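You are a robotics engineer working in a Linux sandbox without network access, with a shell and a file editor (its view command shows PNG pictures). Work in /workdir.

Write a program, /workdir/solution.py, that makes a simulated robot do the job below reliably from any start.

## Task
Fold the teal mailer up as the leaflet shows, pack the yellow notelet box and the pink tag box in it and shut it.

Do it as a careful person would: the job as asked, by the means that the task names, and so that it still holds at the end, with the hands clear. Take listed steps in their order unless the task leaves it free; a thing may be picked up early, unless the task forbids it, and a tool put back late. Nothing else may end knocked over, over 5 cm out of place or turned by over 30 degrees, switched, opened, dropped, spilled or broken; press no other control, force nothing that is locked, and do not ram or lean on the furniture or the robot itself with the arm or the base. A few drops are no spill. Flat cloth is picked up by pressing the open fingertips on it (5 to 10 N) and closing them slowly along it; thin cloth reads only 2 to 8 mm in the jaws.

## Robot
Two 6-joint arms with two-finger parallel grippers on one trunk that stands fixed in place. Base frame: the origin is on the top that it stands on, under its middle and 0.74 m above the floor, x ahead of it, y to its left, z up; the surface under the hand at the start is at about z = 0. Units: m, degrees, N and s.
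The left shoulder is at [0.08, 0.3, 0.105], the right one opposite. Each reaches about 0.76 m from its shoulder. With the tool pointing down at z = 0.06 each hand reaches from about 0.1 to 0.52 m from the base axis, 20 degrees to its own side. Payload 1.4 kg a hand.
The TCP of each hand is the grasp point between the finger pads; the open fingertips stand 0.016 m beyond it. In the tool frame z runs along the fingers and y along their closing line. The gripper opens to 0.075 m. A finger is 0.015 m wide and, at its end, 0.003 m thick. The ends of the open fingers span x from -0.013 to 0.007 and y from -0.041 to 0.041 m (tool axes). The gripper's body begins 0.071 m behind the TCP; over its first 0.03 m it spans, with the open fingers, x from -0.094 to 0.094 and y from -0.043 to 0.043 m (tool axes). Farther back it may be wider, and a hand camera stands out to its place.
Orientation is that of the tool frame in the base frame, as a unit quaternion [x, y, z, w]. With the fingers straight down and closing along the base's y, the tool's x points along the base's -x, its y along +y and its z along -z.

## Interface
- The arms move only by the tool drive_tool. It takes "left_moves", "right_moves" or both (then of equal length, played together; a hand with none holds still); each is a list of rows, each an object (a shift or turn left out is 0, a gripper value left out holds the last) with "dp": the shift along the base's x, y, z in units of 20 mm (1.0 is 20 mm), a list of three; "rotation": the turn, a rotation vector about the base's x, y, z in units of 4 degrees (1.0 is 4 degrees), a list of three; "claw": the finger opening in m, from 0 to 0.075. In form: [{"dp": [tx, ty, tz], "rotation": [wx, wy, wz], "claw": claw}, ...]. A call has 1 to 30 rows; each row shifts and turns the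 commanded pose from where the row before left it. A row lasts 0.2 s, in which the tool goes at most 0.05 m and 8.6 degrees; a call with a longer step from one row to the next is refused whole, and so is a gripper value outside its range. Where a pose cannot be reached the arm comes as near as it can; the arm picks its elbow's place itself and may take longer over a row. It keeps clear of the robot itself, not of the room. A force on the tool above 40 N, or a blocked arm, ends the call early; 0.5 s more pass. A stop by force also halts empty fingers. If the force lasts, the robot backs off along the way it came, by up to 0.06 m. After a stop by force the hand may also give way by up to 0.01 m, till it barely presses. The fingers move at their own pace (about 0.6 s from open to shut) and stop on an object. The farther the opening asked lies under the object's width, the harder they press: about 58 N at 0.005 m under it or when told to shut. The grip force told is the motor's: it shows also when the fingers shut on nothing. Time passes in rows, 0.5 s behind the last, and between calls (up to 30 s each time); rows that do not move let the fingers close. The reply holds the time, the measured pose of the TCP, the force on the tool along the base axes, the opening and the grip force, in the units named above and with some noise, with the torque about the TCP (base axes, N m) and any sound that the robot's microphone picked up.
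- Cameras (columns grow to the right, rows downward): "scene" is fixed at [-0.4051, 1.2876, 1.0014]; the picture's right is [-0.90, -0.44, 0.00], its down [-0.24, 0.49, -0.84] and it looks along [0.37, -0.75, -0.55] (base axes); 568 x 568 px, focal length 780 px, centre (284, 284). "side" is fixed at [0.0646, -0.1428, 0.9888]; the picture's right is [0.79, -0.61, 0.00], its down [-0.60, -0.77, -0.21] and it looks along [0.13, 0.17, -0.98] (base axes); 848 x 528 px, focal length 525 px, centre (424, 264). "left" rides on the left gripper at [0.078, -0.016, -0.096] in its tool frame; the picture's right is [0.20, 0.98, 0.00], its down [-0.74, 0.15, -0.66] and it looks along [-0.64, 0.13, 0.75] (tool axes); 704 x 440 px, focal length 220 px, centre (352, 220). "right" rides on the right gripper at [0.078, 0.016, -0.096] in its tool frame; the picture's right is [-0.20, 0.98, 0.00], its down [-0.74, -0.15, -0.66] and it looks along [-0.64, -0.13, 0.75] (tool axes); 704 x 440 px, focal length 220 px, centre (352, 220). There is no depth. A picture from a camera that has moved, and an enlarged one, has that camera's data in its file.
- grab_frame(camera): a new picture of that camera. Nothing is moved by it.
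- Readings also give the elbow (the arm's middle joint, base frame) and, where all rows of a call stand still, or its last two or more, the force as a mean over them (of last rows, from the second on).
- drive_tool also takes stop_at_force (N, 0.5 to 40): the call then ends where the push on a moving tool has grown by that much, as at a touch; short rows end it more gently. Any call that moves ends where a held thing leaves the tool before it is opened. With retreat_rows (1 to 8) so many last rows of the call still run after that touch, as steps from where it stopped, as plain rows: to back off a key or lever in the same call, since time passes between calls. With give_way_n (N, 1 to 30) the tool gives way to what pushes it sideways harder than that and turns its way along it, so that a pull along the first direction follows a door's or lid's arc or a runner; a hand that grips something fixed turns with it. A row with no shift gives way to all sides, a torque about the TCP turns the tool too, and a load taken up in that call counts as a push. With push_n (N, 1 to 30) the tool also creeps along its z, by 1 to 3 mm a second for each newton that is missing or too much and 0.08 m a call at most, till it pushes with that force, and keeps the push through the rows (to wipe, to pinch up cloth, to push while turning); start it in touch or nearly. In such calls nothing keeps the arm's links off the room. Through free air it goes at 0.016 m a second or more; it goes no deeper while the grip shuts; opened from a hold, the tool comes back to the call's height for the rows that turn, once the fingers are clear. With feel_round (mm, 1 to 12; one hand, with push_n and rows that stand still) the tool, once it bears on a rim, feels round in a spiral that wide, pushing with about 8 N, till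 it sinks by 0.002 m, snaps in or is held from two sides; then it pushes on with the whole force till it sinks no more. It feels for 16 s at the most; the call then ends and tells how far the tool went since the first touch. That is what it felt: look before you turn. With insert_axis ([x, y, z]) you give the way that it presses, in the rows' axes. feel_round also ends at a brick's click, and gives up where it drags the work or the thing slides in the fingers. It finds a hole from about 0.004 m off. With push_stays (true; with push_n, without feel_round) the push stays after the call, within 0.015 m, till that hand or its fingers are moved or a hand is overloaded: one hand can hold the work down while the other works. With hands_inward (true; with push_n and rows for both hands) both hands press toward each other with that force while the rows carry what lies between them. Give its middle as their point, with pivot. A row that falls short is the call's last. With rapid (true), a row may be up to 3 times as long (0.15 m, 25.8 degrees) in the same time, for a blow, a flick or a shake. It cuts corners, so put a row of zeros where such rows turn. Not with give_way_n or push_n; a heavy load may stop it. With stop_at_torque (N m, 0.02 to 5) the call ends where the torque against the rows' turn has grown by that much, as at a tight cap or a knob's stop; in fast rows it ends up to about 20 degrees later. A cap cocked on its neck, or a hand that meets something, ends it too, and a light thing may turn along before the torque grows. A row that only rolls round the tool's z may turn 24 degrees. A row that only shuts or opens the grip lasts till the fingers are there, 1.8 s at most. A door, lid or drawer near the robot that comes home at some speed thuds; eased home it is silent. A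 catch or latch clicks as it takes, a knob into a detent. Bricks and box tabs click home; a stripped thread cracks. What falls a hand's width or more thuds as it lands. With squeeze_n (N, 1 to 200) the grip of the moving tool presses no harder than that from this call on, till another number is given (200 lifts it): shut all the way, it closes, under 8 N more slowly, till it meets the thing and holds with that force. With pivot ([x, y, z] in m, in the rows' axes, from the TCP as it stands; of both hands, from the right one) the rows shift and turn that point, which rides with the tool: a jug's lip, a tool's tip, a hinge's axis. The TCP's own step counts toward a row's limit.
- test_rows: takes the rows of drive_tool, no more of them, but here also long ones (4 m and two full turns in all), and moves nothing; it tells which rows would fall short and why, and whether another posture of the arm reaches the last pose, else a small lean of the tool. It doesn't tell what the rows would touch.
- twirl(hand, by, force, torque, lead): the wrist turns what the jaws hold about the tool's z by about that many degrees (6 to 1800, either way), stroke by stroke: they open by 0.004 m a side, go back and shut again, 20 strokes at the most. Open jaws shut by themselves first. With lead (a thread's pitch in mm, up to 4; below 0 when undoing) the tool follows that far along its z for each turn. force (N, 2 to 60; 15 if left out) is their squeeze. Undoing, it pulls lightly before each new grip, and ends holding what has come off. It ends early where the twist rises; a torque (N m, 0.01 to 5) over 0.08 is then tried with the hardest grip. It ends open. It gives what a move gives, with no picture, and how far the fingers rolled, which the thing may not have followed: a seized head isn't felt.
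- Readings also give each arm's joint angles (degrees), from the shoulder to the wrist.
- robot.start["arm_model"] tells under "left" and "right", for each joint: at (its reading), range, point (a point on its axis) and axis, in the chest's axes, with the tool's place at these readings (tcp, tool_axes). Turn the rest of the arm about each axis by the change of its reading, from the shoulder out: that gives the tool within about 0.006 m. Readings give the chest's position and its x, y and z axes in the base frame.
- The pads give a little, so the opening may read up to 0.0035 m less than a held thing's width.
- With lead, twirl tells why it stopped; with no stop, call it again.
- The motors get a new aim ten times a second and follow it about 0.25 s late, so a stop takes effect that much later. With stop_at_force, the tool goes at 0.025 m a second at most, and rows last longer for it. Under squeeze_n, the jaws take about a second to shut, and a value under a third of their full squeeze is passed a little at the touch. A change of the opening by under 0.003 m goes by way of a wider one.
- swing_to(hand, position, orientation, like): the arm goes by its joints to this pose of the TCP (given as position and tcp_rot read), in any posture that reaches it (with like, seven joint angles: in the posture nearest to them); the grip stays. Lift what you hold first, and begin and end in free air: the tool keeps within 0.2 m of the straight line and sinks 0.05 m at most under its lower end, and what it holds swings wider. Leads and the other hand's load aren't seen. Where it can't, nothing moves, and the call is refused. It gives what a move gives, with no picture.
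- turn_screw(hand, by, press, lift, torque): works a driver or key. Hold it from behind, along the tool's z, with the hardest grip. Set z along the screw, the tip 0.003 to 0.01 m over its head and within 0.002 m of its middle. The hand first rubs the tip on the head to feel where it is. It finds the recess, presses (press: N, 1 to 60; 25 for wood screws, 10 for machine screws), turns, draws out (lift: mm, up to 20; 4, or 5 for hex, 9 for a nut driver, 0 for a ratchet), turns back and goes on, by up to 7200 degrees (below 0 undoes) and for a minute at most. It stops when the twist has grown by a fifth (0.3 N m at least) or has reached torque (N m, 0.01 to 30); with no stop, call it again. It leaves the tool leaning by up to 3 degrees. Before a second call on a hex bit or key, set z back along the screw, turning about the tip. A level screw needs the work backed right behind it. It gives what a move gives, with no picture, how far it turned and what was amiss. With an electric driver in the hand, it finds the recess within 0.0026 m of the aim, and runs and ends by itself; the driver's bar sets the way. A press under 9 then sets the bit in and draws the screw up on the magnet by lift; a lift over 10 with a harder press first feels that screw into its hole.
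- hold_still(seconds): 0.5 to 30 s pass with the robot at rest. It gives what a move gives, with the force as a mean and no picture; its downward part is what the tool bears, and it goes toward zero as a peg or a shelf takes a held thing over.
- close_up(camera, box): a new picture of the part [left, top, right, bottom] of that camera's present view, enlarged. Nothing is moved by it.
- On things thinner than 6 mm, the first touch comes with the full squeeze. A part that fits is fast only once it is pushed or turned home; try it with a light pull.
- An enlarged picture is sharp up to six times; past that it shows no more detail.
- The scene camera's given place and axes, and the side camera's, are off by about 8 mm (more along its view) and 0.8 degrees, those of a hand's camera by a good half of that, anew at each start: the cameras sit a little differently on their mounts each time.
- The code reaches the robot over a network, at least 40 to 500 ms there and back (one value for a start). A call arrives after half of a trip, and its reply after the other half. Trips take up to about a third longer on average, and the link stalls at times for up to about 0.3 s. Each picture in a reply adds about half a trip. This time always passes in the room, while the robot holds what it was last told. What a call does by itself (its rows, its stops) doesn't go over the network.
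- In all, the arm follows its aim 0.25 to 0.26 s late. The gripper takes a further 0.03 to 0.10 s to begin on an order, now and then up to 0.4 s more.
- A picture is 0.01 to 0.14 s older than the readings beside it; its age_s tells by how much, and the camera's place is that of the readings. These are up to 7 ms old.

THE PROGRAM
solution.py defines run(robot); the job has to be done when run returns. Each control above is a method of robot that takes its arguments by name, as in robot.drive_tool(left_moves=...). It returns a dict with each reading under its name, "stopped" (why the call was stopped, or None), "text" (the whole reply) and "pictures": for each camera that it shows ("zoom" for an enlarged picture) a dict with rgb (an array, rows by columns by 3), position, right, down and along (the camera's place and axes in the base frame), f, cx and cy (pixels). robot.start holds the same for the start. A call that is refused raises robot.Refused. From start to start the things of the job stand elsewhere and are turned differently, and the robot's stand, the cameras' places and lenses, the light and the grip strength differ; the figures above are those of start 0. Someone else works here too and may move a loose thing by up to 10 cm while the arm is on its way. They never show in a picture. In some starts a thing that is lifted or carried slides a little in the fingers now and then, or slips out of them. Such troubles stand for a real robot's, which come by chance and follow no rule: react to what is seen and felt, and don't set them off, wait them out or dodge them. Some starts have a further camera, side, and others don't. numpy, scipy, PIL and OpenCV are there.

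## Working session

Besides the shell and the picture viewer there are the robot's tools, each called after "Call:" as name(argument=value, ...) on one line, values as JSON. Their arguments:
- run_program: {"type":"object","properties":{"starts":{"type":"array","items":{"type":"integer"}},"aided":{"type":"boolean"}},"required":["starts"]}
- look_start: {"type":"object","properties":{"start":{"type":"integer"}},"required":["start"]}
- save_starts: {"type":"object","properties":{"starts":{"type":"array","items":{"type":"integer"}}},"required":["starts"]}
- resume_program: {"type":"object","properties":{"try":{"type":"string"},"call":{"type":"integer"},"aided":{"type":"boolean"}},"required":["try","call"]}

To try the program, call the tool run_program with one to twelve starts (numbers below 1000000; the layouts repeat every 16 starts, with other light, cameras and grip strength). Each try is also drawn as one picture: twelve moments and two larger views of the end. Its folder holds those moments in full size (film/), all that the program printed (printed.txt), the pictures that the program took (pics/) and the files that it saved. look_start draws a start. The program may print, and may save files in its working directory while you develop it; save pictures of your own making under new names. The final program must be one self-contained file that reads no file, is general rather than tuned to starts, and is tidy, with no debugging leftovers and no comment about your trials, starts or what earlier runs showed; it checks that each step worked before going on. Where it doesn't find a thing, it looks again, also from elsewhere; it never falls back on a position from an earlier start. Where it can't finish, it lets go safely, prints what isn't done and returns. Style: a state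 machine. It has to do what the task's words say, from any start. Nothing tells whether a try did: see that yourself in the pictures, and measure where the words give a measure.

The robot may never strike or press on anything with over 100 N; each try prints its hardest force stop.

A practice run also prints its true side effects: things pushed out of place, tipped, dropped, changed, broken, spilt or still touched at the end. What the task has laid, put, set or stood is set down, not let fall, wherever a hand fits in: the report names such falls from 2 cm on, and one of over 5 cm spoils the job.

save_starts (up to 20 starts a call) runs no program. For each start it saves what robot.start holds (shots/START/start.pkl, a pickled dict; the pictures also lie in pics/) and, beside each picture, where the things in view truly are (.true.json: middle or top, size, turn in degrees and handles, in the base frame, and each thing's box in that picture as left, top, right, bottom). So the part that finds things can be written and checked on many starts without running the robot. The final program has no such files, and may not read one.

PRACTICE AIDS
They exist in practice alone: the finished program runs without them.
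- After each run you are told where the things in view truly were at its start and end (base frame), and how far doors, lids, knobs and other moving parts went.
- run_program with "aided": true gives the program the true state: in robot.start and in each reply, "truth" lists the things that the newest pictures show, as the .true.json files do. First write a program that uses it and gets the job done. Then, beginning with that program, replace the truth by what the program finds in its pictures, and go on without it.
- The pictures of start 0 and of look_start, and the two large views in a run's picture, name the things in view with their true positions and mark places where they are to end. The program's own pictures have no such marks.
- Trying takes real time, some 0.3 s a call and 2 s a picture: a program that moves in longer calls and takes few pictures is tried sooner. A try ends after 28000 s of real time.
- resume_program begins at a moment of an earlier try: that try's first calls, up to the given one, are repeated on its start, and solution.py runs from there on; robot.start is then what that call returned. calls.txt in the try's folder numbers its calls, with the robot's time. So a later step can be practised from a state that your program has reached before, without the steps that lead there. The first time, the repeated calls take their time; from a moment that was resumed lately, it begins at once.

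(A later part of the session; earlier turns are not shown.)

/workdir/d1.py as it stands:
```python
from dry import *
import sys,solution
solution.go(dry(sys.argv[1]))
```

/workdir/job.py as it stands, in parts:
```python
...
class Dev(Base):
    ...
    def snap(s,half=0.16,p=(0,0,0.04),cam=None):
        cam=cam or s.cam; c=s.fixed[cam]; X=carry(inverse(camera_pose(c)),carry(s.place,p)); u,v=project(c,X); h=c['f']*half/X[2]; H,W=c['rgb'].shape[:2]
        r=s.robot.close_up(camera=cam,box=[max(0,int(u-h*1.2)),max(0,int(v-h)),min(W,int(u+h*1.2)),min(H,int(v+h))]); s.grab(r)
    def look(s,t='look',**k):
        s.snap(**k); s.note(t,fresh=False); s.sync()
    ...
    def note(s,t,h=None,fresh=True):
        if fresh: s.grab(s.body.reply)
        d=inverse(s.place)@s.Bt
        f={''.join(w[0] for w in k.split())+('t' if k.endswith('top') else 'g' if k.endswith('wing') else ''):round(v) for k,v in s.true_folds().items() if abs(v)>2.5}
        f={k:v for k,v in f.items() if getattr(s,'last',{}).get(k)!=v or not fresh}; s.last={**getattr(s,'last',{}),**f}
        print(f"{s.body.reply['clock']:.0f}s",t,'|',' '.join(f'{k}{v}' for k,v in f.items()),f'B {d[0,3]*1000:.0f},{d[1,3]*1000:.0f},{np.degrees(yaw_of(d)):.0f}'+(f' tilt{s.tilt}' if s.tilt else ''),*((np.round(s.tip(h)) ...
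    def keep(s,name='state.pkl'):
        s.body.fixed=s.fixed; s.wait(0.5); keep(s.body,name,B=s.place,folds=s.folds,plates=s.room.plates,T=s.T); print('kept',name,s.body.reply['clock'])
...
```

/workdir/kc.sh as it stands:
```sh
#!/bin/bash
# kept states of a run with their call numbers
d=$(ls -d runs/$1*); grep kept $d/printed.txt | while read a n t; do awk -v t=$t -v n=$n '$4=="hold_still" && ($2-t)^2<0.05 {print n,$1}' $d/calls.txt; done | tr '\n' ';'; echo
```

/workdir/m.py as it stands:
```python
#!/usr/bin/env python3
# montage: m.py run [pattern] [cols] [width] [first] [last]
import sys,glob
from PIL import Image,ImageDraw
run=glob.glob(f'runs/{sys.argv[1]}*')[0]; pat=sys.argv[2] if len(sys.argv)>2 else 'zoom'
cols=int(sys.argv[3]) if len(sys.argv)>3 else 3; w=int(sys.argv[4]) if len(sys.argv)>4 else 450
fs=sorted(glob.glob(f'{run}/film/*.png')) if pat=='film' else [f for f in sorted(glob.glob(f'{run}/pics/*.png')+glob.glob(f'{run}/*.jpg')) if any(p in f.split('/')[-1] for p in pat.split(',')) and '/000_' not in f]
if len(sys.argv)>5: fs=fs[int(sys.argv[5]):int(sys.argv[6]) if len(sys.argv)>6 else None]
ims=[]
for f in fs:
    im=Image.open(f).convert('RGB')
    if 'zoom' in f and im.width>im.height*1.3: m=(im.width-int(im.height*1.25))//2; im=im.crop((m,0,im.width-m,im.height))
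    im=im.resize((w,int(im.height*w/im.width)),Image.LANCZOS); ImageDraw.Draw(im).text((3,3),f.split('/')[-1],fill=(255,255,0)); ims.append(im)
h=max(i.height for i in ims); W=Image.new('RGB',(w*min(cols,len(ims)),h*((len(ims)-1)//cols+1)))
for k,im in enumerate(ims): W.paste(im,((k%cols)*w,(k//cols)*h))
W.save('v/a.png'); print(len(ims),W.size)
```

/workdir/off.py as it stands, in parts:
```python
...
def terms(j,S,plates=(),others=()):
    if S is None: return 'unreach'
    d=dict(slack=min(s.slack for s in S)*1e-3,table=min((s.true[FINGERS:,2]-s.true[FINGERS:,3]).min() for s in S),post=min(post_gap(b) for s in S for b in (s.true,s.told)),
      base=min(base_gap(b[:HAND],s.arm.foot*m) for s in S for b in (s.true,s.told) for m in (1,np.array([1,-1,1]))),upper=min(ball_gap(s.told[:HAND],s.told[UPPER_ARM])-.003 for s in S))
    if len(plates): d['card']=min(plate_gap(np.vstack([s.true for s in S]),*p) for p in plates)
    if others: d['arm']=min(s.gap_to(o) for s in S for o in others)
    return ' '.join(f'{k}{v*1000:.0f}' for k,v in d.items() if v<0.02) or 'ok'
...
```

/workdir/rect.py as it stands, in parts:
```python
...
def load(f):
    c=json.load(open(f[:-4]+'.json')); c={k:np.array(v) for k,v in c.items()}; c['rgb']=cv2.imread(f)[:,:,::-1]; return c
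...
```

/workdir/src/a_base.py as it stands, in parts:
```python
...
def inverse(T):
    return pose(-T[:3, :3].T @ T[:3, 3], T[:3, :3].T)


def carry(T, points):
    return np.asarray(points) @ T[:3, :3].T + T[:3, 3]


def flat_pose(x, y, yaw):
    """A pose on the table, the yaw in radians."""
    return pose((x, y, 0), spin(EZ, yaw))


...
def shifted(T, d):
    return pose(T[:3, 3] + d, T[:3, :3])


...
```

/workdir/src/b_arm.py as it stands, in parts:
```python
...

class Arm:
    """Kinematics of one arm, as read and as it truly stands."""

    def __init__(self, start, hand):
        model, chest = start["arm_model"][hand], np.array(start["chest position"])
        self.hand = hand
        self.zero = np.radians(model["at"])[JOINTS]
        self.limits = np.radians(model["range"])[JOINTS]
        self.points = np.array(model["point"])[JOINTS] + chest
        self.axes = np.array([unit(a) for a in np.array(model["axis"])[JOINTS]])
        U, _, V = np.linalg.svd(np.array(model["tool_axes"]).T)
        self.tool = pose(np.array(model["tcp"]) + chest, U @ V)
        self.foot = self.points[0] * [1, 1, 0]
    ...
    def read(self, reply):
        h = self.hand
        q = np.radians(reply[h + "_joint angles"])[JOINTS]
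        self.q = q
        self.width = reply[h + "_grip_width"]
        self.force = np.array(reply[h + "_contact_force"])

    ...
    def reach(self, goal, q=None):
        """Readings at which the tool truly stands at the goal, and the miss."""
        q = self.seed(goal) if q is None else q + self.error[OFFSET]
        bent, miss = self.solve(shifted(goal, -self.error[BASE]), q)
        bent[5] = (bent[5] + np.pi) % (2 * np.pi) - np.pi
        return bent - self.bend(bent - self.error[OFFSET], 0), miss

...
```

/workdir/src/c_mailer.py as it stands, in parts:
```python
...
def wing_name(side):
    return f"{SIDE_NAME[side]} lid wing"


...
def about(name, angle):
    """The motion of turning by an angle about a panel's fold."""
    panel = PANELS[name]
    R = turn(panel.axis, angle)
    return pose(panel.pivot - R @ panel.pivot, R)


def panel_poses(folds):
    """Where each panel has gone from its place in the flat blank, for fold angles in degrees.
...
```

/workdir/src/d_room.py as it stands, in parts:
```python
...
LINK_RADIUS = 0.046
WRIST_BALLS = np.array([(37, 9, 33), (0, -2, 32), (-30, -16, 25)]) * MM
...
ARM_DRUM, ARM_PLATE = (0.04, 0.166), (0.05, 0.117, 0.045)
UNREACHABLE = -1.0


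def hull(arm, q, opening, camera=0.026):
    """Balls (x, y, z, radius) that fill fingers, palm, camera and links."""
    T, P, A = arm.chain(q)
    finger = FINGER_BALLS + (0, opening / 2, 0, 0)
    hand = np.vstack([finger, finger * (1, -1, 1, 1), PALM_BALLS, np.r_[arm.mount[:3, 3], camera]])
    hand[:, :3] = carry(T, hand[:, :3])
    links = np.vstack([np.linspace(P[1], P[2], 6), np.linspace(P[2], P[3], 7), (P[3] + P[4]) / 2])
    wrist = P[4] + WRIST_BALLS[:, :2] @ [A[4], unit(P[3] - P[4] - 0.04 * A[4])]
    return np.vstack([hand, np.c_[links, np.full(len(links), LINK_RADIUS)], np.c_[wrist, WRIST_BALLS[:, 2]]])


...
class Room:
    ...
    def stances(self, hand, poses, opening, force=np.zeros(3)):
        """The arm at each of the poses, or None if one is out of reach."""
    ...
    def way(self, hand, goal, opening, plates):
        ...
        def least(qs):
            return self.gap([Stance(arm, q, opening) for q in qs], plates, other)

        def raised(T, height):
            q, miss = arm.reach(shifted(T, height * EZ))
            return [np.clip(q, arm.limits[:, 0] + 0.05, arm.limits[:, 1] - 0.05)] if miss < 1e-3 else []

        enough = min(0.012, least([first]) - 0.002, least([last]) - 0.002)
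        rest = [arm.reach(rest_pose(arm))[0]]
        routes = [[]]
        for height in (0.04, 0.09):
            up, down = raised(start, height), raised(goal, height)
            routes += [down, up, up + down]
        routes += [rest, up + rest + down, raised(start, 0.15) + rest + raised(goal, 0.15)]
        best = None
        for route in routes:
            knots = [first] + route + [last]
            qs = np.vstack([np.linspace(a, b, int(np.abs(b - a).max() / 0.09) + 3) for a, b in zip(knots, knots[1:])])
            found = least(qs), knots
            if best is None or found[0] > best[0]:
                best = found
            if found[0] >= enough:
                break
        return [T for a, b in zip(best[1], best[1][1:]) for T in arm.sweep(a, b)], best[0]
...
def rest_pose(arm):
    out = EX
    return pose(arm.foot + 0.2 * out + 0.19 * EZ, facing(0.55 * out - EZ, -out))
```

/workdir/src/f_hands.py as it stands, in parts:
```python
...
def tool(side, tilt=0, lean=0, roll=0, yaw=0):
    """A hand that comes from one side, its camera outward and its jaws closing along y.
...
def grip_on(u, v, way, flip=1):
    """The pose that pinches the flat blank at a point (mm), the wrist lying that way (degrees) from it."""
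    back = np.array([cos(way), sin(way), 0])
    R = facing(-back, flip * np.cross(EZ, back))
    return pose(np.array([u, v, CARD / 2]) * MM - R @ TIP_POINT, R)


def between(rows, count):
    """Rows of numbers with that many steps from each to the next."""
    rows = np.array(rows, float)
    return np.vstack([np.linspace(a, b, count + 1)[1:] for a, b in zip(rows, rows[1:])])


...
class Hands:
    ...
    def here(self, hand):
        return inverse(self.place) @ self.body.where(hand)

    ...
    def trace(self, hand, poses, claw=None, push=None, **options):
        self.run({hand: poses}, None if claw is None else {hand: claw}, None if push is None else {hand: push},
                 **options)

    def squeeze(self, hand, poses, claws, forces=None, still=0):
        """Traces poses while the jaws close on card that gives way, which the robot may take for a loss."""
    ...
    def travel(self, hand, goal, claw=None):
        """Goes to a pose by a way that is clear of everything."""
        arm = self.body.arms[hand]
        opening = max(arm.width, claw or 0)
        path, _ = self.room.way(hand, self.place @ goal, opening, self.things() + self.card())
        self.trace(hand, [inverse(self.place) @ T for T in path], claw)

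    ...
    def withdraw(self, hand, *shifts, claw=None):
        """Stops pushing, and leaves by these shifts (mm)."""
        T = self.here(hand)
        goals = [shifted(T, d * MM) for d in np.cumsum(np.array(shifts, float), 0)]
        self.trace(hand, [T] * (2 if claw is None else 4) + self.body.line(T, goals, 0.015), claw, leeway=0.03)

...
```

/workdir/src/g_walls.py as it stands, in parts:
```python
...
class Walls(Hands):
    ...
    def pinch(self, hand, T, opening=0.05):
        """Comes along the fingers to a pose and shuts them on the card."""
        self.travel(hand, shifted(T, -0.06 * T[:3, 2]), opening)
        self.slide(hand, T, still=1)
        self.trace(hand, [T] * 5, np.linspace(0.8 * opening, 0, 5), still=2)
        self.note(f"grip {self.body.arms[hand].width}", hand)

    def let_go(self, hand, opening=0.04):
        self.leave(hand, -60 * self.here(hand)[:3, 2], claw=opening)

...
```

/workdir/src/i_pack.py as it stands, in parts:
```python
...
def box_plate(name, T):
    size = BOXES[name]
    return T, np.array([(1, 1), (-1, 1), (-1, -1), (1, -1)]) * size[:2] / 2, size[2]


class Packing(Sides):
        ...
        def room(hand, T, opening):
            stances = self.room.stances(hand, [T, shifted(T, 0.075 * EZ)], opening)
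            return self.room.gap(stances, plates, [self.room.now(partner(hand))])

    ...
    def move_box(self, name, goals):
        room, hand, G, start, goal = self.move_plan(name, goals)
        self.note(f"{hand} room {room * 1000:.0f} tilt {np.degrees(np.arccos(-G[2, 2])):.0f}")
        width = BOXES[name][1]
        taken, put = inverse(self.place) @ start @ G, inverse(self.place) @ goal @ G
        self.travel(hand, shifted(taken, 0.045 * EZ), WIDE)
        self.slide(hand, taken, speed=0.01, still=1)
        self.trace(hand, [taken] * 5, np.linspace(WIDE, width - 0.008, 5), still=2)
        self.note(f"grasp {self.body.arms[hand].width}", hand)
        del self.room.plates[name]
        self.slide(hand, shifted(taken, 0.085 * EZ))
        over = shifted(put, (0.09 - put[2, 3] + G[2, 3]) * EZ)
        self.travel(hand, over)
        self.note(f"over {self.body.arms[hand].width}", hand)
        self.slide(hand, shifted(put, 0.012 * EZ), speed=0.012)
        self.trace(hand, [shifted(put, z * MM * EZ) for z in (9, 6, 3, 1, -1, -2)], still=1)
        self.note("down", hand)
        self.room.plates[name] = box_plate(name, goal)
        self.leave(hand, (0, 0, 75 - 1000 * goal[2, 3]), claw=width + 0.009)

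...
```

```bash
cd /workdir; python3 - <<'E'
import re
p='src/d_room.py'; s=open(p).read()
old=s[s.index("        def raised(T, height):"):s.index("        best = None\n")]
new='''        def beside(T, shift):
            q, miss = arm.reach(shifted(T, np.array(shift) * MM))
            return [np.clip(q, arm.limits[:, 0] + 0.05, arm.limits[:, 1] - 0.05)] if miss < 1e-3 else []

        enough = min(0.012, least([first]) - 0.002, least([last]) - 0.002)
        rest = [arm.reach(rest_pose(arm))[0]]
        routes = [[]]
        for shift in DETOURS:
            up, down = beside(start, shift), beside(goal, shift)
            routes += [down, up, up + down]
        routes += [rest] + [beside(start, shift) + rest + beside(goal, shift) for shift in DETOURS[1:]]
'''
s=s.replace(old,new)
s=s.replace("UNREACHABLE = -1.0\n","UNREACHABLE = -1.0\nDETOURS = (0, 0, 40), (0, 0, 90), (-40, 0, 15), (-60, 0, 60), (0, 0, 150)\n")
s=s.replace('''    return np.vstack([hand, np.c_[links, np.full(len(links), LINK_RADIUS)], np.c_[wrist, WRIST_BALLS[:, 2]]])''',
'''    return np.vstack([hand, np.c_[links, np.full(len(links), LINK_RADIUS)], np.c_[wrist, WRIST_BALLS[:, 2]],
                      np.c_[carry(T, arm.load[:, :3]), arm.load[:, 3]]])''')
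s=s.replace("that fill fingers, palm, camera and links.","that fill fingers, palm, camera, links and what is carried.")
open(p,'w').write(s)
p='src/b_arm.py'; s=open(p).read()
s=s.replace("class Arm:\n    \"\"\"Kinematics of one arm, as read and as it truly stands.\"\"\"\n","class Arm:\n    \"\"\"Kinematics of one arm, as read and as it truly stands.\"\"\"\n\n    load = np.zeros((0, 4))                  # balls that fill what the hand carries, in the tool's frame\n")
open(p,'w').write(s)
p='src/i_pack.py'; s=open(p).read()
s=s.replace('''        self.travel(hand, over)
''','''        _, corners, height = box_plate(name, goal)
        arm = self.body.arms[hand]
        arm.load = np.c_[carry(inverse(G), np.c_[0.85 * corners, [height / 2] * 4]), [0.6 * height] * 4]
        self.travel(hand, over)
        arm.load = Arm.load
''')
open(p,'w').write(s)
E
time python3 d1.py 055_start6/s7.pkl
```

```text
left room 7 tilt 10
   move_box/pack left 5 yellow notelet box=5@3
   move_box/pack/go left 5 yellow notelet box=-5@4
   travel/move_box/pack left 28 slack=7@2
   withdraw/leave/move_box left 9 yellow notelet box=0@2
right room 14 tilt 0
   move_box/pack/go right 5 pink tag box=-5@4
   travel/move_box/pack right 33 slack=6@25
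   move_box/pack/go right 6 yellow notelet box=1@5
   withdraw/leave/move_box right 8 yellow notelet box=1@0 pink tag box=0@2
real	0m3.129s
user	0m3.230s
sys	0m0.048s
```

Call:
resume_program(try="055_start6", call=180, aided=true)

```text
start 6: the program ran to its end; ended at 525 s after 24 calls; force stops 0; side effects: none; picture: runs/056_start6/film.png
truly, at the start (base frame, m): teal mailer middle [0.148, 0.029, 0.002], turned -102.0 degrees; yellow notelet box middle [0.258, 0.342, 0.009], turned -118.0 degrees; teal mailer inside top [0.152, 0.028, 0.003], turned -102.0 degrees; pink tag box middle [0.237, -0.314, 0.009], turned 84.0 degrees; teal mailer left lid wing middle [0.335, 0.09, 0.002], turned to 0.0 degrees (shut 90.0, open 0.0); teal mailer right lid wing middle [0.295, -0.102, 0.002], turned to 0.0 degrees (shut 90.0, open 0.0); teal mailer left back ear middle [0.253, 0.119, 0.002], turned to 0.0 degrees (shut 90.0, open 0.0); teal mailer left inner wall middle [0.185, 0.206, 0.002], turned to 0.0 degrees (shut 90.0, open 0.0); teal mailer left wall top middle [0.179, 0.175, 0.002], turned to 0.0 degrees (shut 90.0, open 0.0); teal mailer left outer wall middle [0.172, 0.144, 0.002], turned to -0.0 degrees (shut 90.0, open 0.0); teal mailer tuck flap middle [0.393, -0.022, 0.002], turned to -0.0 degrees (shut 90.0, open 0.0); teal mailer right back ear middle [0.208, -0.096, 0.002], turned to 0.0 degrees (shut 90.0, open 0.0); mailer leaflet middle [0.556, 0.011, 0.133], turned -80.0 degrees; teal mailer lid middle [0.314, -0.006, 0.002], turned to -0.0 degrees (shut 90.0, open 0.0); teal mailer right inner wall middle [0.111, -0.149, 0.002], turned to 0.0 degrees (shut 90.0, open 0.0); teal mailer back wall middle [0.232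, 0.011, 0.002], turned to -0.0 degrees (shut 90.0, open 0.0)
truly, at the end (base frame, m): teal mailer middle [0.26, -0.015, 0.002], turned -89.0 degrees; yellow notelet box middle [0.262, -0.018, 0.012], turned 91.0 degrees; teal mailer inside top [0.264, -0.015, 0.003], turned -89.0 degrees; pink tag box middle [0.266, -0.013, 0.029], turned -89.0 degrees; teal mailer right lid wing middle [0.33, -0.112, 0.115], turned to -1.2 degrees (shut 90.0, open 0.0); teal mailer right wall top middle [0.261, -0.1, 0.06], turned to 88.4 degrees (shut 90.0, open 0.0); teal mailer left lid wing middle [0.326, 0.085, 0.115], turned to 0.1 degrees (shut 90.0, open 0.0); teal mailer right outer wall middle [0.261, -0.103, 0.031], turned to 89.5 degrees (shut 90.0, open 0.0); teal mailer right back ear middle [0.296, -0.099, 0.032], turned to 89.4 degrees (shut 90.0, open 0.0); teal mailer right front ear middle [0.228, -0.101, 0.031], turned to 89.5 degrees (shut 90.0, open 0.0); teal mailer right inner wall middle [0.261, -0.096, 0.031], turned to 90.9 degrees (shut 90.0, open 0.0); teal mailer left wall top middle [0.258, 0.071, 0.06], turned to 87.0 degrees (shut 90.0, open 0.0); teal mailer left outer wall middle [0.258, 0.074, 0.031], turned to 89.5 degrees (shut 90.0, open 0.0); teal mailer left back ear middle [0.293, 0.071, 0.032], turned to 89.4 degrees (shut 90.0, open 0.0); teal mailer left inner wall middle [0.258, 0.067, 0.031], turned to 92.3 degrees (shut 90.0, open 0.0); teal mailer left front ear middle [0.225, 0.07, 0.031], turned to 89.5 degrees (shut 90.0, open 0.0)
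truly, parts that move: teal mailer left lid wing turns from 90 (shut) to 0 (open) degrees: 0 at the start, 0 to 0.1 on the way, 0.1 at the end; teal mailer right lid wing turns from 90 (shut) to 0 (open) degrees: 0 at the start, -1.3 to 0 on the way, -1.2 at the end; teal mailer left back ear turns from 90 (shut) to 0 (open) degrees: 0 at the start, 0 to 91.8 on the way, 89.4 at the end; teal mailer left inner wall turns from 90 (shut) to 0 (open) degrees: 0 at the start, 0 to 111.4 on the way, 92.3 at the end; teal mailer left wall top turns from 90 (shut) to 0 (open) degrees: 0 at the start, 0 to 91.6 on the way, 87 at the end; teal mailer left outer wall turns from 90 (shut) to 0 (open) degrees: -0 at the start, -0 to 90.5 on the way, 89.5 at the end; teal mailer tuck flap turns from 90 (shut) to 0 (open) degrees: -0 at the start, -0 to -0 on the way, -0 at the end; teal mailer right back ear turns from 90 (shut) to 0 (open) degrees: 0 at the start, 0 to 96.4 on the way, 89.4 at the end
464s look | liw92 lwtt87 lbe89 low90 rbe89 riw91 lfe90 rwtt88 row90 rfe90 B 4,2,-1
464s left room 7 tilt 10 |  B 0,0,-0
473s grasp 0.0534 |  B 0,0,-0 [-358    2    7] [1 0 0]
482s over 0.0534 | bw84 fw87 B 0,0,0 [-6  2 91] [1 0 0]
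486s down |  B 0,0,0 [ 0  1 13] [ 2  0 10]
492s yellow notelet box | liw92 lwtt87 lbe89 low90 rbe89 riw91 lfe90 rwtt88 row90 rfe90 B 0,0,-0
492s right room 14 tilt 0 |  B 0,0,-0
501s grasp 0.0443 |  B 0,0,-0 [298 -34   3] [-1 -1  0]
512s over 0.0443 |  B 0,0,-0 [ 4  6 93] [0 0 0]
516s down |  B 0,0,0 [ 0  4 23] [-2  0  3]
524s pink tag box | liw92 lwtt87 lbe89 low90 rbe89 riw91 lfe90 rwtt88 row90 rfe90 B 0,0,-0
kept s8.pkl 525.1
```

```bash
cd /workdir; ./kc.sh 056; python3 m.py 056 zoom 3 500
```

```text
s8.pkl 204;
3 (1500, 400)
```

View /workdir/v/a.png

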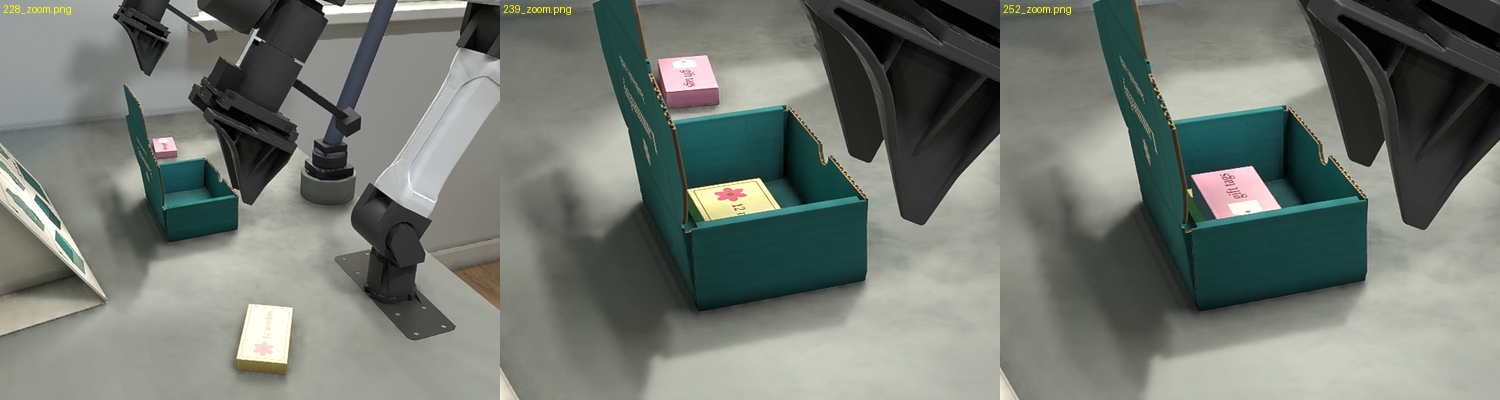

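```bash
cd /workdir
cat > src/j_lid.py <<'E'


# ---------------------------------------------------------------- the lid

def lid_pose(lean, wall=87):
    """Where the lid has gone from the flat blank when it leans forward by this angle from upright."""
    return panel_poses({"back wall": wall, "lid": lean + 90 - wall})["lid"]


def wing_grip(side, u=52, front=3.0, rear=0.0, s=55, way=20):
    """The jaws astride the lid's side, their tips at these heights (mm) over its outer face."""
    return shifted(grip_on(side * u, LID_FOLD + s, 90 - side * (90 - way), -side), (front + rear - CARD) / 2 * MM * EZ)


def ridge_grip(side, lean, tuck, r, s, u=25, tilt=40, wall=85):
    """The jaws astride the tuck flap's fold: their pose and opening, and the way the flap is pushed."""
    lid = lid_pose(lean, wall)
    flap = lid @ about("tuck flap", tuck)
    front = carry(flap, np.array([side * u, TUCK_FOLD + r, 0]) * MM)
    rear = carry(lid, np.array([side * u, TUCK_FOLD - s, 0]) * MM)
    across = rear - front
    R = tool(side, tilt, np.degrees(np.arctan2(across[2], across[1])))
    return at((front + rear) / 2 / MM, R), np.linalg.norm(across), flap[:3, 2], lid[:3, 2]


class Lid(Packing):
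    """Folds the wings and the tuck flap and shuts the lid."""

    def hold_side_wall(self, side):
        hand, grip = HAND_AT[side], at((side * 85, 0, 38), tool(side, 0, 30, 90))
        self.pinch(hand, grip, 0.04)
        self.trace(hand, [grip] * 3, push=np.outer((3, 6, 8), -EZ))

    def roll_wing(self, side):
        """One finger rolls the wing over, the other comes behind the lid, and they pinch the two together."""
        hand, lid = HAND_AT[side], lid_pose(-3)
        # the way out, the heights of the two fingertips, and the force inward and forward
        steps = between([(112, -26, -26, 0, 0), (111, -12, -12, 0, 0), (110, 3, -8, 0, 2.5), (106, 18, -10, 1, 2),
                         (94, 29, -10, 2, 1), (79, 31, -11, 2.5, 0), (62, 29, -11, 2, -1), (52, 24, -9, 1, -2),
                         (52, 12, -4, 0, -1), (52, 1.5, 1.5, 0, 0)], 4)
        poses = [lid @ wing_grip(side, u, front, rear) for u, front, rear, _, _ in steps]
        claws = (steps[:, 1] - steps[:, 2]) * MM
        forces = np.c_[-side * steps[:, 3], 0 * claws, steps[:, 4]] @ lid[:3, :3].T
        self.travel(hand, poses[0], 0.0)
        return poses, claws, forces
E
cat > d2.py <<'E'
from off import *
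j=dry=Dev(type('F',(),dict(start={'truth':[],'clock':0})),'056_start6/s8.pkl')
print(j.place[:2,3])
for place in (j.place,WORK_PLACE,flat_pose(.22,0,-np.pi/2),flat_pose(.28,0,-np.pi/2)):
  j.place=place; print('place',place[0,3])
  for way in (10,20,30,40):
    for side in (1,):
      h=HAND_AT[side]
      print(way,[terms(j,j.stances(h,[lid_pose(a)@wing_grip(side,u,way=way)],0.03)) for a,u in ((-3,112),(-3,52),(25,52),(45,52),(55,52))])
  for tilt in (25,40,55):
    for a,t,r,s in ((45,112,38,42),(62,108,36,42),(72,100,25,42)):
      T,o,_,_=ridge_grip(1,a,t,r,s,tilt=tilt)
      L=j.stances('left',[lid_pose(45)@wing_grip(-1)],0.006)
      print('  ridge',tilt,a,round(o*1000),terms(j,j.stances('right',[T],o),others=L),end=';')
    print()
E
python3 d2.py
```

```text
[ 0.3 -0. ]
place 0.26
10 ['slack6', 'slack11', 'slack17', 'slack5', 'slack-1']
20 ['slack16', 'ok', 'ok', 'slack8', 'slack0']
30 ['ok', 'ok', 'ok', 'slack11', 'slack3']
40 ['ok', 'ok', 'ok', 'slack16', 'slack7']
  ridge 25 45 47 ok;  ridge 25 62 49 ok;  ridge 25 72 47 ok;
  ridge 40 45 47 ok;  ridge 40 62 49 ok;  ridge 40 72 47 ok;
  ridge 55 45 47 ok;  ridge 55 62 49 ok;  ridge 55 72 47 ok;
place 0.25
10 ['slack6', 'slack15', 'slack14', 'slack3', 'slack-3']
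20 ['slack17', 'ok', 'ok', 'slack6', 'slack-1']
30 ['ok', 'ok', 'ok', 'slack11', 'slack3']
40 ['ok', 'ok', 'ok', 'slack16', 'slack8']
  ridge 25 45 47 ok;  ridge 25 62 49 ok;  ridge 25 72 47 ok;
  ridge 40 45 47 ok;  ridge 40 62 49 ok;  ridge 40 72 47 ok;
  ridge 55 45 47 ok;  ridge 55 62 49 ok;  ridge 55 72 47 ok;
place 0.22
10 ['slack6', 'slack16', 'slack10', 'slack-1', 'slack-7']
20 ['slack17', 'ok', 'slack17', 'slack3', 'slack-3']
30 ['ok', 'ok', 'ok', 'slack9', 'slack1']
40 ['ok', 'ok', 'ok', 'slack15', 'slack7']
  ridge 25 45 47 ok;  ridge 25 62 49 ok;  ridge 25 72 47 ok;
  ridge 40 45 47 ok;  ridge 40 62 49 ok;  ridge 40 72 47 ok;
  ridge 55 45 47 ok;  ridge 55 62 49 ok;  ridge 55 72 47 ok;
place 0.28
10 ['slack6', 'slack13', 'ok', 'slack8', 'slack3']
20 ['slack16', 'ok', 'ok', 'slack11', 'slack3']
30 ['ok', 'ok', 'ok', 'slack14', 'slack6']
40 ['ok', 'ok', 'ok', 'slack19', 'slack10']
  ridge 25 45 47 ok;  ridge 25 62 49 ok;  ridge 25 72 47 ok;
  ridge 40 45 47 ok;  ridge 40 62 49 ok;  ridge 40 72 47 ok;
  ridge 55 45 47 ok;  ridge 55 62 49 ok;  ridge 55 72 47 ok;
```

```bash
cd /workdir; python3 - <<'E'
p='src/j_lid.py'; s=open(p).read()
s=s.replace("u=52, front=3.0, rear=0.0, s=55, way=20","u=54, front=3.0, rear=0.0, s=50, way=25").replace("(52, 24, -9, 1, -2)","(54, 22, -9, 1, -2)").replace("(52, 12, -4, 0, -1), (52, 1.5, 1.5, 0, 0)","(54, 12, -4, 0, -1), (54, 1.5, 1.5, 0, 0)")
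open(p,'w').write(s)
E
cat > solution.py <<'E'
import sys; sys.path.insert(0,'/workdir')
from job import *
def go(j):
  j.look(half=.14)
  for n in BOXES: j.room.plates.pop(n,None)
  j.hold_side_wall(-1)
  for side in (1,-1):
    h=HAND_AT[side]
    P,C,F=j.roll_wing(side)
    for k in range(0,len(P),6):
      j.squeeze(h,P[k:k+6],C[k:k+6],F[k:k+6])
      if side==1: j.snap(.13,(0,.03,.09))
      j.note(f'{k}',h)
    j.squeeze(h,P[-1:]*3,[0]*3,np.outer((1,3,5),-EZ),still=2); j.note(f'w {j.body.arms[h].width}',h)
    j.folds.update({wing_name(side):172,'back wall':87})
    if side==1: j.let_go('left')
  j.snap(.13,(0,.03,.09))
  j.run({HAND_AT[s]:[lid_pose(a)@wing_grip(s) for a in range(-3,41,3)] for s in SIDES},pushes={h:-2*EZ for h in HANDS})
  j.snap(.13,(0,.03,.09)); j.note('tilted','left')
  j.keep('s9.pkl')
def run(robot): go(Dev(robot,'056_start6/s8.pkl'))
E
python3 d1.py 056_start6/s8.pkl
```

```text
   squeeze/go right 6 P:right lid wing=9@5
   squeeze/go right 3 P:right lid wing=9@0
   squeeze/go left 6 P:left lid wing=8@5
   squeeze/go left 6 P:left lid wing=8@3
   squeeze/go left 3 P:left lid wing=8@1
```

Call:
resume_program(try="056_start6", call=204, aided=true)

```text
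start 6: the program ran to its end; ended at 583 s after 34 calls; force stops 0; side effects: order box lid is still touched; order box flap is still touched; order box right dust is still touched; order box left dust is still touched; picture: runs/057_start6/film.png
truly, at the start (base frame, m): teal mailer middle [0.148, 0.029, 0.002], turned -102.0 degrees; yellow notelet box middle [0.258, 0.342, 0.009], turned -118.0 degrees; teal mailer inside top [0.152, 0.028, 0.003], turned -102.0 degrees; pink tag box middle [0.237, -0.314, 0.009], turned 84.0 degrees; teal mailer left lid wing middle [0.335, 0.09, 0.002], turned to 0.0 degrees (shut 90.0, open 0.0); teal mailer right lid wing middle [0.295, -0.102, 0.002], turned to 0.0 degrees (shut 90.0, open 0.0); teal mailer left back ear middle [0.253, 0.119, 0.002], turned to 0.0 degrees (shut 90.0, open 0.0); teal mailer left inner wall middle [0.185, 0.206, 0.002], turned to 0.0 degrees (shut 90.0, open 0.0); teal mailer left wall top middle [0.179, 0.175, 0.002], turned to 0.0 degrees (shut 90.0, open 0.0); teal mailer left outer wall middle [0.172, 0.144, 0.002], turned to -0.0 degrees (shut 90.0, open 0.0); teal mailer tuck flap middle [0.393, -0.022, 0.002], turned to -0.0 degrees (shut 90.0, open 0.0); teal mailer right back ear middle [0.208, -0.096, 0.002], turned to 0.0 degrees (shut 90.0, open 0.0); mailer leaflet middle [0.556, 0.011, 0.133], turned -80.0 degrees; teal mailer lid middle [0.314, -0.006, 0.002], turned to -0.0 degrees (shut 90.0, open 0.0); teal mailer right inner wall middle [0.111, -0.149, 0.002], turned to 0.0 degrees (shut 90.0, open 0.0); teal mailer back wall middle [0.232, 0.011, 0.002], turned to -0.0 degrees (shut 90.0, open 0.0)
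truly, at the end (base frame, m): teal mailer middle [0.186, -0.014, 0.002], turned -79.0 degrees; yellow notelet box middle [0.191, -0.017, 0.012], turned 102.0 degrees; teal mailer inside top [0.19, -0.014, 0.003], turned -79.0 degrees; pink tag box middle [0.194, -0.011, 0.029], turned -79.0 degrees; teal mailer right lid wing middle [0.245, -0.102, 0.112], turned to 12.2 degrees (shut 90.0, open 0.0); teal mailer lid middle [0.231, -0.006, 0.112], turned to 21.9 degrees (shut 90.0, open 0.0); teal mailer left lid wing middle [0.21, 0.09, 0.112], turned to 5.1 degrees (shut 90.0, open 0.0); teal mailer back wall middle [0.244, -0.003, 0.031], turned to 84.8 degrees (shut 90.0, open 0.0); teal mailer right back ear middle [0.236, -0.091, 0.031], turned to 89.4 degrees (shut 90.0, open 0.0); teal mailer right wall top middle [0.202, -0.098, 0.06], turned to 88.3 degrees (shut 90.0, open 0.0); teal mailer left back ear middle [0.203, 0.076, 0.031], turned to 89.4 degrees (shut 90.0, open 0.0); teal mailer left wall top middle [0.169, 0.069, 0.06], turned to 86.8 degrees (shut 90.0, open 0.0); teal mailer right inner wall middle [0.201, -0.094, 0.031], turned to 91.0 degrees (shut 90.0, open 0.0); teal mailer right outer wall middle [0.203, -0.101, 0.031], turned to 89.5 degrees (shut 90.0, open 0.0); teal mailer tuck flap middle [0.208, -0.01, 0.189], turned to 0.0 degrees (shut 90.0, open 0.0); teal mailer left inner wall middle [0.17, 0.066, 0.031], turned to 92.5 degrees (shut 90.0, open 0.0)
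truly, parts that move: teal mailer left lid wing turns from 90 (shut) to 0 (open) degrees: 0 at the start, 0 to 5.4 on the way, 5.1 at the end; teal mailer right lid wing turns from 90 (shut) to 0 (open) degrees: 0 at the start, -1.2 to 17.3 on the way, 12.2 at the end; teal mailer left back ear turns from 90 (shut) to 0 (open) degrees: 0 at the start, 0 to 90 on the way, 89.4 at the end; teal mailer left inner wall turns from 90 (shut) to 0 (open) degrees: 0 at the start, 0 to 92.5 on the way, 92.5 at the end; teal mailer left wall top turns from 90 (shut) to 0 (open) degrees: 0 at the start, 0 to 88.1 on the way, 86.8 at the end; teal mailer left outer wall turns from 90 (shut) to 0 (open) degrees: -0 at the start, -0 to 90.4 on the way, 89.5 at the end; teal mailer tuck flap turns from 90 (shut) to 0 (open) degrees: -0 at the start, -0.3 to -0 on the way, 0 at the end; teal mailer right back ear turns from 90 (shut) to 0 (open) degrees: 0 at the start, 0 to 89.4 on the way, 89.4 at the end
526s look | lwtt87 lbe89 low90 riw91 rwtt88 row90 fw87 rfe90 B 0,0,0
532s grip 0.0089 | lbe90 bw84 B 0,0,1 [-88  -2  38] [ 0 -1 -1]
540s 0 | lwtt88 rlwg5 l3 B 0,0,-0 [109  71 103] [2 3 0]
542s 6 | rlwg13 l9 B -0,-2,-1 [109  63 102] [4 5 0]
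545s 12 | rlwg14 l13 B -0,-2,-1 [ 91  68 104] [5 5 2]
547s 18 | rlwg17 bw85 l14 B -1,-3,-2 [ 65  73 107] [3 4 0]
550s 24 | rlwg16 l11 B -1,-3,-2 [ 56  73 105] [ 3 -1 -1]
552s 30 | rlwg13 l7 B -1,-3,-2 [ 55  65 104] [ 0 -1  0]
554s w 0.0 | rlwg17 l8 B -1,-3,-2 [58 60 98] [0 1 1]
566s 0 | lwtt87 lbe89 rlwg7 B -3,-17,-5 [-110   67  103] [-1  3  1]
568s 6 |  B 3,-32,2 [-104   49  103] [0 3 0]
570s 12 |  B 7,-40,6 [-81  47 107] [-1  2  0]
572s 18 |  B 8,-41,6 [-60  56 104] [-2 -1  0]
574s 24 |  B 8,-41,6 [-53  67 106] [ 0 -3  0]
576s 30 |  B 8,-42,6 [-55  63 104] [ 1 -2  0]
578s w 0.0 |  B 8,-42,6 [-60  54  89] [0 2 0]
582s tilted | liw92 rlwg13 llwg5 l22 B -2,-74,10 [-56  23  94] [-6  0  5]
kept s9.pkl 583.4
```

```bash
cd /workdir; python3 m.py 057 zoom 3 450 1 7
```

```text
6 (1350, 720)
```

View /workdir/v/a.png

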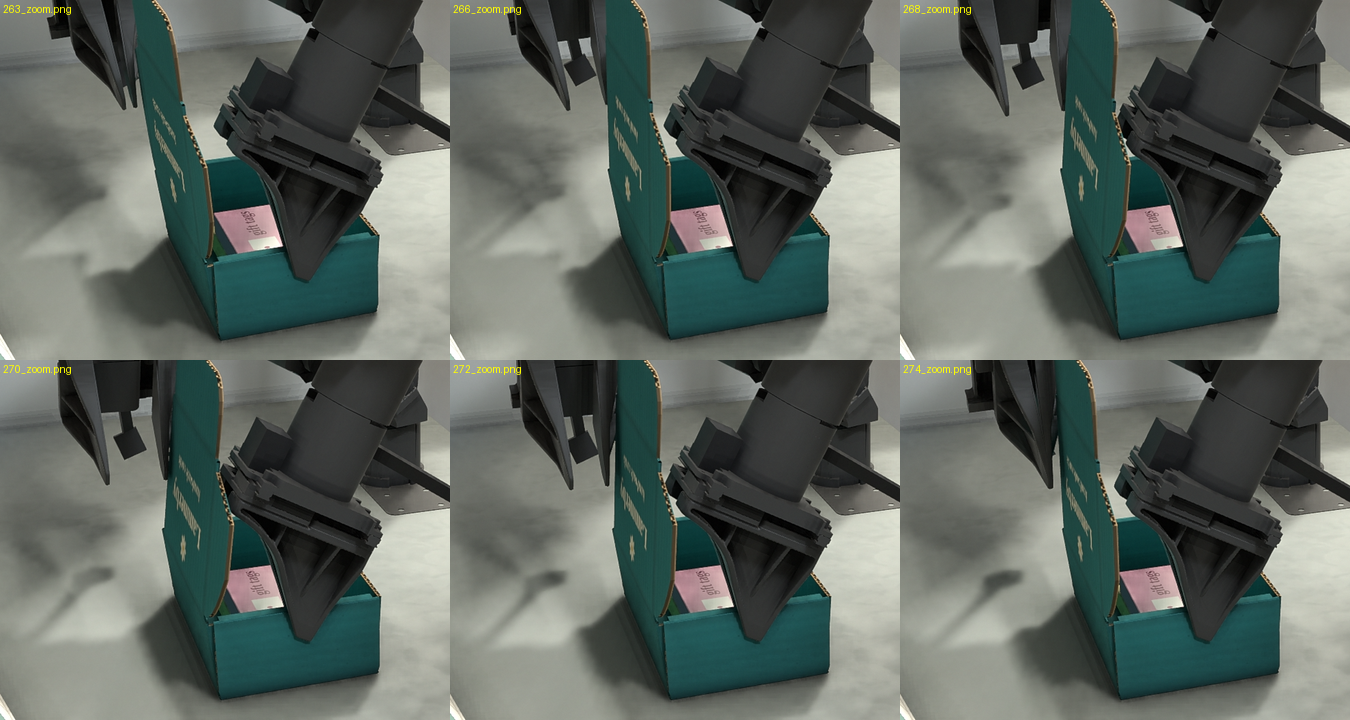

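```bash
cd /workdir; python3 - <<'E'
p='src/j_lid.py'; s=open(p).read()
a=s.index("    def hold_side_wall"); 
s=s[:a]+'''    def hold_lid(self, side):
        """Pinches the upright lid across its flat wing."""
        hand, grip = HAND_AT[side], panel_poses(self.folds)["lid"] @ wing_grip(side, 60)
        self.pinch(hand, grip)
        self.trace(hand, [grip] * 2, push=np.outer((2, 4), -EZ))

    def roll_wing(self, side):
        """One finger rolls the wing over, the other comes behind the lid, and they pinch the two together."""
        hand, lid = HAND_AT[side], panel_poses(self.folds)["lid"]
        # the way out, the heights of the two fingertips, and the force inward and forward
        steps = between([(110, -28, -28, 0, 0), (109, -12, -12, 0, 0), (108, 4, -4, 0, 3), (105, 22, -4, 1, 4),
                         (96, 34, -6, 2, 3), (80, 34, -9, 3, 1), (62, 31, -11, 2, -1), (54, 23, -9, 1, -2),
                         (54, 12, -4, 0, -1), (54, 1.5, 1.5, 0, 0)], 4)
        poses = [lid @ wing_grip(side, u, front, rear) for u, front, rear, _, _ in steps]
        claws = (steps[:, 1] - steps[:, 2]) * MM
        forces = np.c_[-side * steps[:, 3], 0 * claws, steps[:, 4]] @ lid[:3, :3].T
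        self.travel(hand, poses[0], 0.0)
        return poses, claws, forces
'''
open(p,'w').write(s)
E
cat > solution.py <<'E'
import sys; sys.path.insert(0,'/workdir')
from job import *
def go(j):
  j.look(half=.14)
  for n in BOXES: j.room.plates.pop(n,None)
  j.hold_lid(-1)
  for side in (1,-1):
    h=HAND_AT[side]
    P,C,F=j.roll_wing(side)
    for k in range(0,len(P),6):
      j.squeeze(h,P[k:k+6],C[k:k+6],F[k:k+6])
      if side==-1: j.snap(.13,(0,.03,.09))
      j.note(f'{k}',h)
    j.squeeze(h,P[-1:]*3,[0]*3,np.outer((1,3,4),-EZ),still=2); j.note(f'w {j.body.arms[h].width}',h)
    j.folds.update({wing_name(side):172})
    if side==1: j.withdraw('left',-70*j.here('left')[:3,2],claw=0.04)
  j.snap(.13,(0,.03,.09))
  j.run({HAND_AT[s]:[lid_pose(a,84)@wing_grip(s) for a in range(-5,41,3)] for s in SIDES},pushes={h:-3*EZ for h in HANDS})
  j.snap(.13,(0,.03,.09)); j.note('tilted','left')
  j.keep('s9.pkl')
def run(robot): go(Dev(robot,'056_start6/s8.pkl'))
E
python3 d1.py 056_start6/s8.pkl
```

```text
   squeeze/go right 6 P:right lid wing=8@5
   squeeze/go right 6 P:right lid wing=8@4
   squeeze/go right 3 P:right lid wing=8@0
   squeeze/go left 6 P:left lid wing=8@5
   squeeze/go left 6 P:left lid wing=8@5
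   squeeze/go left 3 P:left lid wing=8@0
```

Call:
resume_program(try="056_start6", call=204, aided=true)

```text
start 6: the program ran to its end; ended at 579 s after 32 calls; force stops 0; side effects: order box lid is still touched; order box right dust is still touched; order box left dust is still touched; picture: runs/058_start6/film.png
truly, at the start (base frame, m): teal mailer middle [0.148, 0.029, 0.002], turned -102.0 degrees; yellow notelet box middle [0.258, 0.342, 0.009], turned -118.0 degrees; teal mailer inside top [0.152, 0.028, 0.003], turned -102.0 degrees; pink tag box middle [0.237, -0.314, 0.009], turned 84.0 degrees; teal mailer left lid wing middle [0.335, 0.09, 0.002], turned to 0.0 degrees (shut 90.0, open 0.0); teal mailer right lid wing middle [0.295, -0.102, 0.002], turned to 0.0 degrees (shut 90.0, open 0.0); teal mailer left back ear middle [0.253, 0.119, 0.002], turned to 0.0 degrees (shut 90.0, open 0.0); teal mailer left inner wall middle [0.185, 0.206, 0.002], turned to 0.0 degrees (shut 90.0, open 0.0); teal mailer left wall top middle [0.179, 0.175, 0.002], turned to 0.0 degrees (shut 90.0, open 0.0); teal mailer left outer wall middle [0.172, 0.144, 0.002], turned to -0.0 degrees (shut 90.0, open 0.0); teal mailer tuck flap middle [0.393, -0.022, 0.002], turned to -0.0 degrees (shut 90.0, open 0.0); teal mailer right back ear middle [0.208, -0.096, 0.002], turned to 0.0 degrees (shut 90.0, open 0.0); mailer leaflet middle [0.556, 0.011, 0.133], turned -80.0 degrees; teal mailer lid middle [0.314, -0.006, 0.002], turned to -0.0 degrees (shut 90.0, open 0.0); teal mailer right inner wall middle [0.111, -0.149, 0.002], turned to 0.0 degrees (shut 90.0, open 0.0); teal mailer back wall middle [0.232, 0.011, 0.002], turned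 to -0.0 degrees (shut 90.0, open 0.0)
truly, at the end (base frame, m): teal mailer middle [0.246, -0.019, 0.027], turned -90.0 degrees; yellow notelet box middle [0.275, -0.021, 0.024], turned 90.0 degrees; teal mailer inside top [0.25, -0.019, 0.026], turned -90.0 degrees; pink tag box middle [0.288, -0.015, 0.036], turned -90.0 degrees; teal mailer right lid wing middle [0.29, -0.075, 0.091], turned to 172.0 degrees (shut 90.0, open 0.0); teal mailer right wall top middle [0.272, -0.104, 0.078], turned to 88.3 degrees (shut 90.0, open 0.0); teal mailer left lid wing middle [0.291, 0.08, 0.093], turned to 0.7 degrees (shut 90.0, open 0.0); teal mailer left wall top middle [0.271, 0.066, 0.079], turned to 87.0 degrees (shut 90.0, open 0.0); teal mailer right inner wall middle [0.26, -0.1, 0.053], turned to 91.0 degrees (shut 90.0, open 0.0); teal mailer right outer wall middle [0.259, -0.107, 0.052], turned to 89.5 degrees (shut 90.0, open 0.0); teal mailer right back ear middle [0.291, -0.104, 0.038], turned to 89.4 degrees (shut 90.0, open 0.0); teal mailer left outer wall middle [0.258, 0.07, 0.053], turned to 89.5 degrees (shut 90.0, open 0.0); teal mailer left back ear middle [0.29, 0.067, 0.039], turned to 89.5 degrees (shut 90.0, open 0.0); teal mailer right front ear middle [0.23, -0.104, 0.067], turned to 89.5 degrees (shut 90.0, open 0.0); teal mailer lid middle [0.292, -0.019, 0.092], turned to 72.9 degrees (shut 90.0, open 0.0); teal mailer tuck flap middle [0.24, -0.019, 0.153], turned to -0.0 degrees (shut 90.0, open 0.0)
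truly, parts that move: teal mailer left lid wing turns from 90 (shut) to 0 (open) degrees: 0 at the start, 0 to 28.8 on the way, 0.7 at the end; teal mailer right lid wing turns from 90 (shut) to 0 (open) degrees: 0 at the start, -1.2 to 172 on the way, 172 at the end; teal mailer left back ear turns from 90 (shut) to 0 (open) degrees: 0 at the start, 0 to 89.5 on the way, 89.5 at the end; teal mailer left inner wall turns from 90 (shut) to 0 (open) degrees: 0 at the start, 0 to 0 on the way, 0 at the end; teal mailer left wall top turns from 90 (shut) to 0 (open) degrees: 0 at the start, 0 to 87 on the way, 87 at the end; teal mailer left outer wall turns from 90 (shut) to 0 (open) degrees: -0 at the start, -0 to 89.5 on the way, 89.5 at the end; teal mailer tuck flap turns from 90 (shut) to 0 (open) degrees: -0 at the start, -0 to -0 on the way, -0 at the end; teal mailer right back ear turns from 90 (shut) to 0 (open) degrees: 0 at the start, 0 to 89.4 on the way, 89.4 at the end
526s look | lwtt87 lbe89 low90 riw91 rwtt88 row90 fw87 rfe90 B 0,0,0
534s grip 0.0022 | bw84 B 0,0,0 [-62  68 101] [ 1 -1 -1]
542s 0 | rlwg4 B -1,0,-0 [107  73 101] [2 2 0]
544s 6 | rlwg17 B -2,-12,-3 [107  56 102] [5 6 0]
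546s 12 | rlwg73 B -2,-16,-3 [ 87  47 103] [4 2 0]
548s 18 | rlwg132 B -3,-14,-2 [ 63  55 103] [2 0 0]
550s 24 | rlwg172 B -3,-12,-1 tilt1 [ 55  63 102] [ 2 -5 -1]
552s 30 |  B -3,-8,-1 tilt2 [ 54  59 103] [ 1 -4  2]
553s w 0.0048 |  B -3,-8,-1 tilt2 [ 55  60 101] [ 3 -6  4]
560s 0 | llwg11 l26 B -1,-8,-5 tilt27 [-109   81  104] [-2  4  1]
562s 6 | llwg29 lfe90 l25 B -0,-10,-3 tilt26 [-105   55  106] [-3  4  2]
564s 12 | llwg21 B -0,-11,-3 tilt26 [-89  55 102] [-4  3  0]
567s 18 | llwg12 l24 B -0,-11,-3 tilt25 [-58  62 106] [ 0 -2 -1]
569s 24 |  B -0,-12,-3 tilt25 [-54  72 107] [-1 -1  0]
571s 30 | llwg6 l25 B 1,-15,-1 tilt25 [-56  73 106] [0 0 0]
573s w 0.0022 | l26 B 2,-15,-1 tilt26 [-56  73 105] [-5  6  8]
577s tilted | low89 l73 B 4,-14,-1 tilt26 [-55  27  93] [-3  0  3]
kept s9.pkl 578.6
```

```bash
cd /workdir; python3 m.py 058 zoom 3 450 1 7
```

```text
6 (1350, 720)
```

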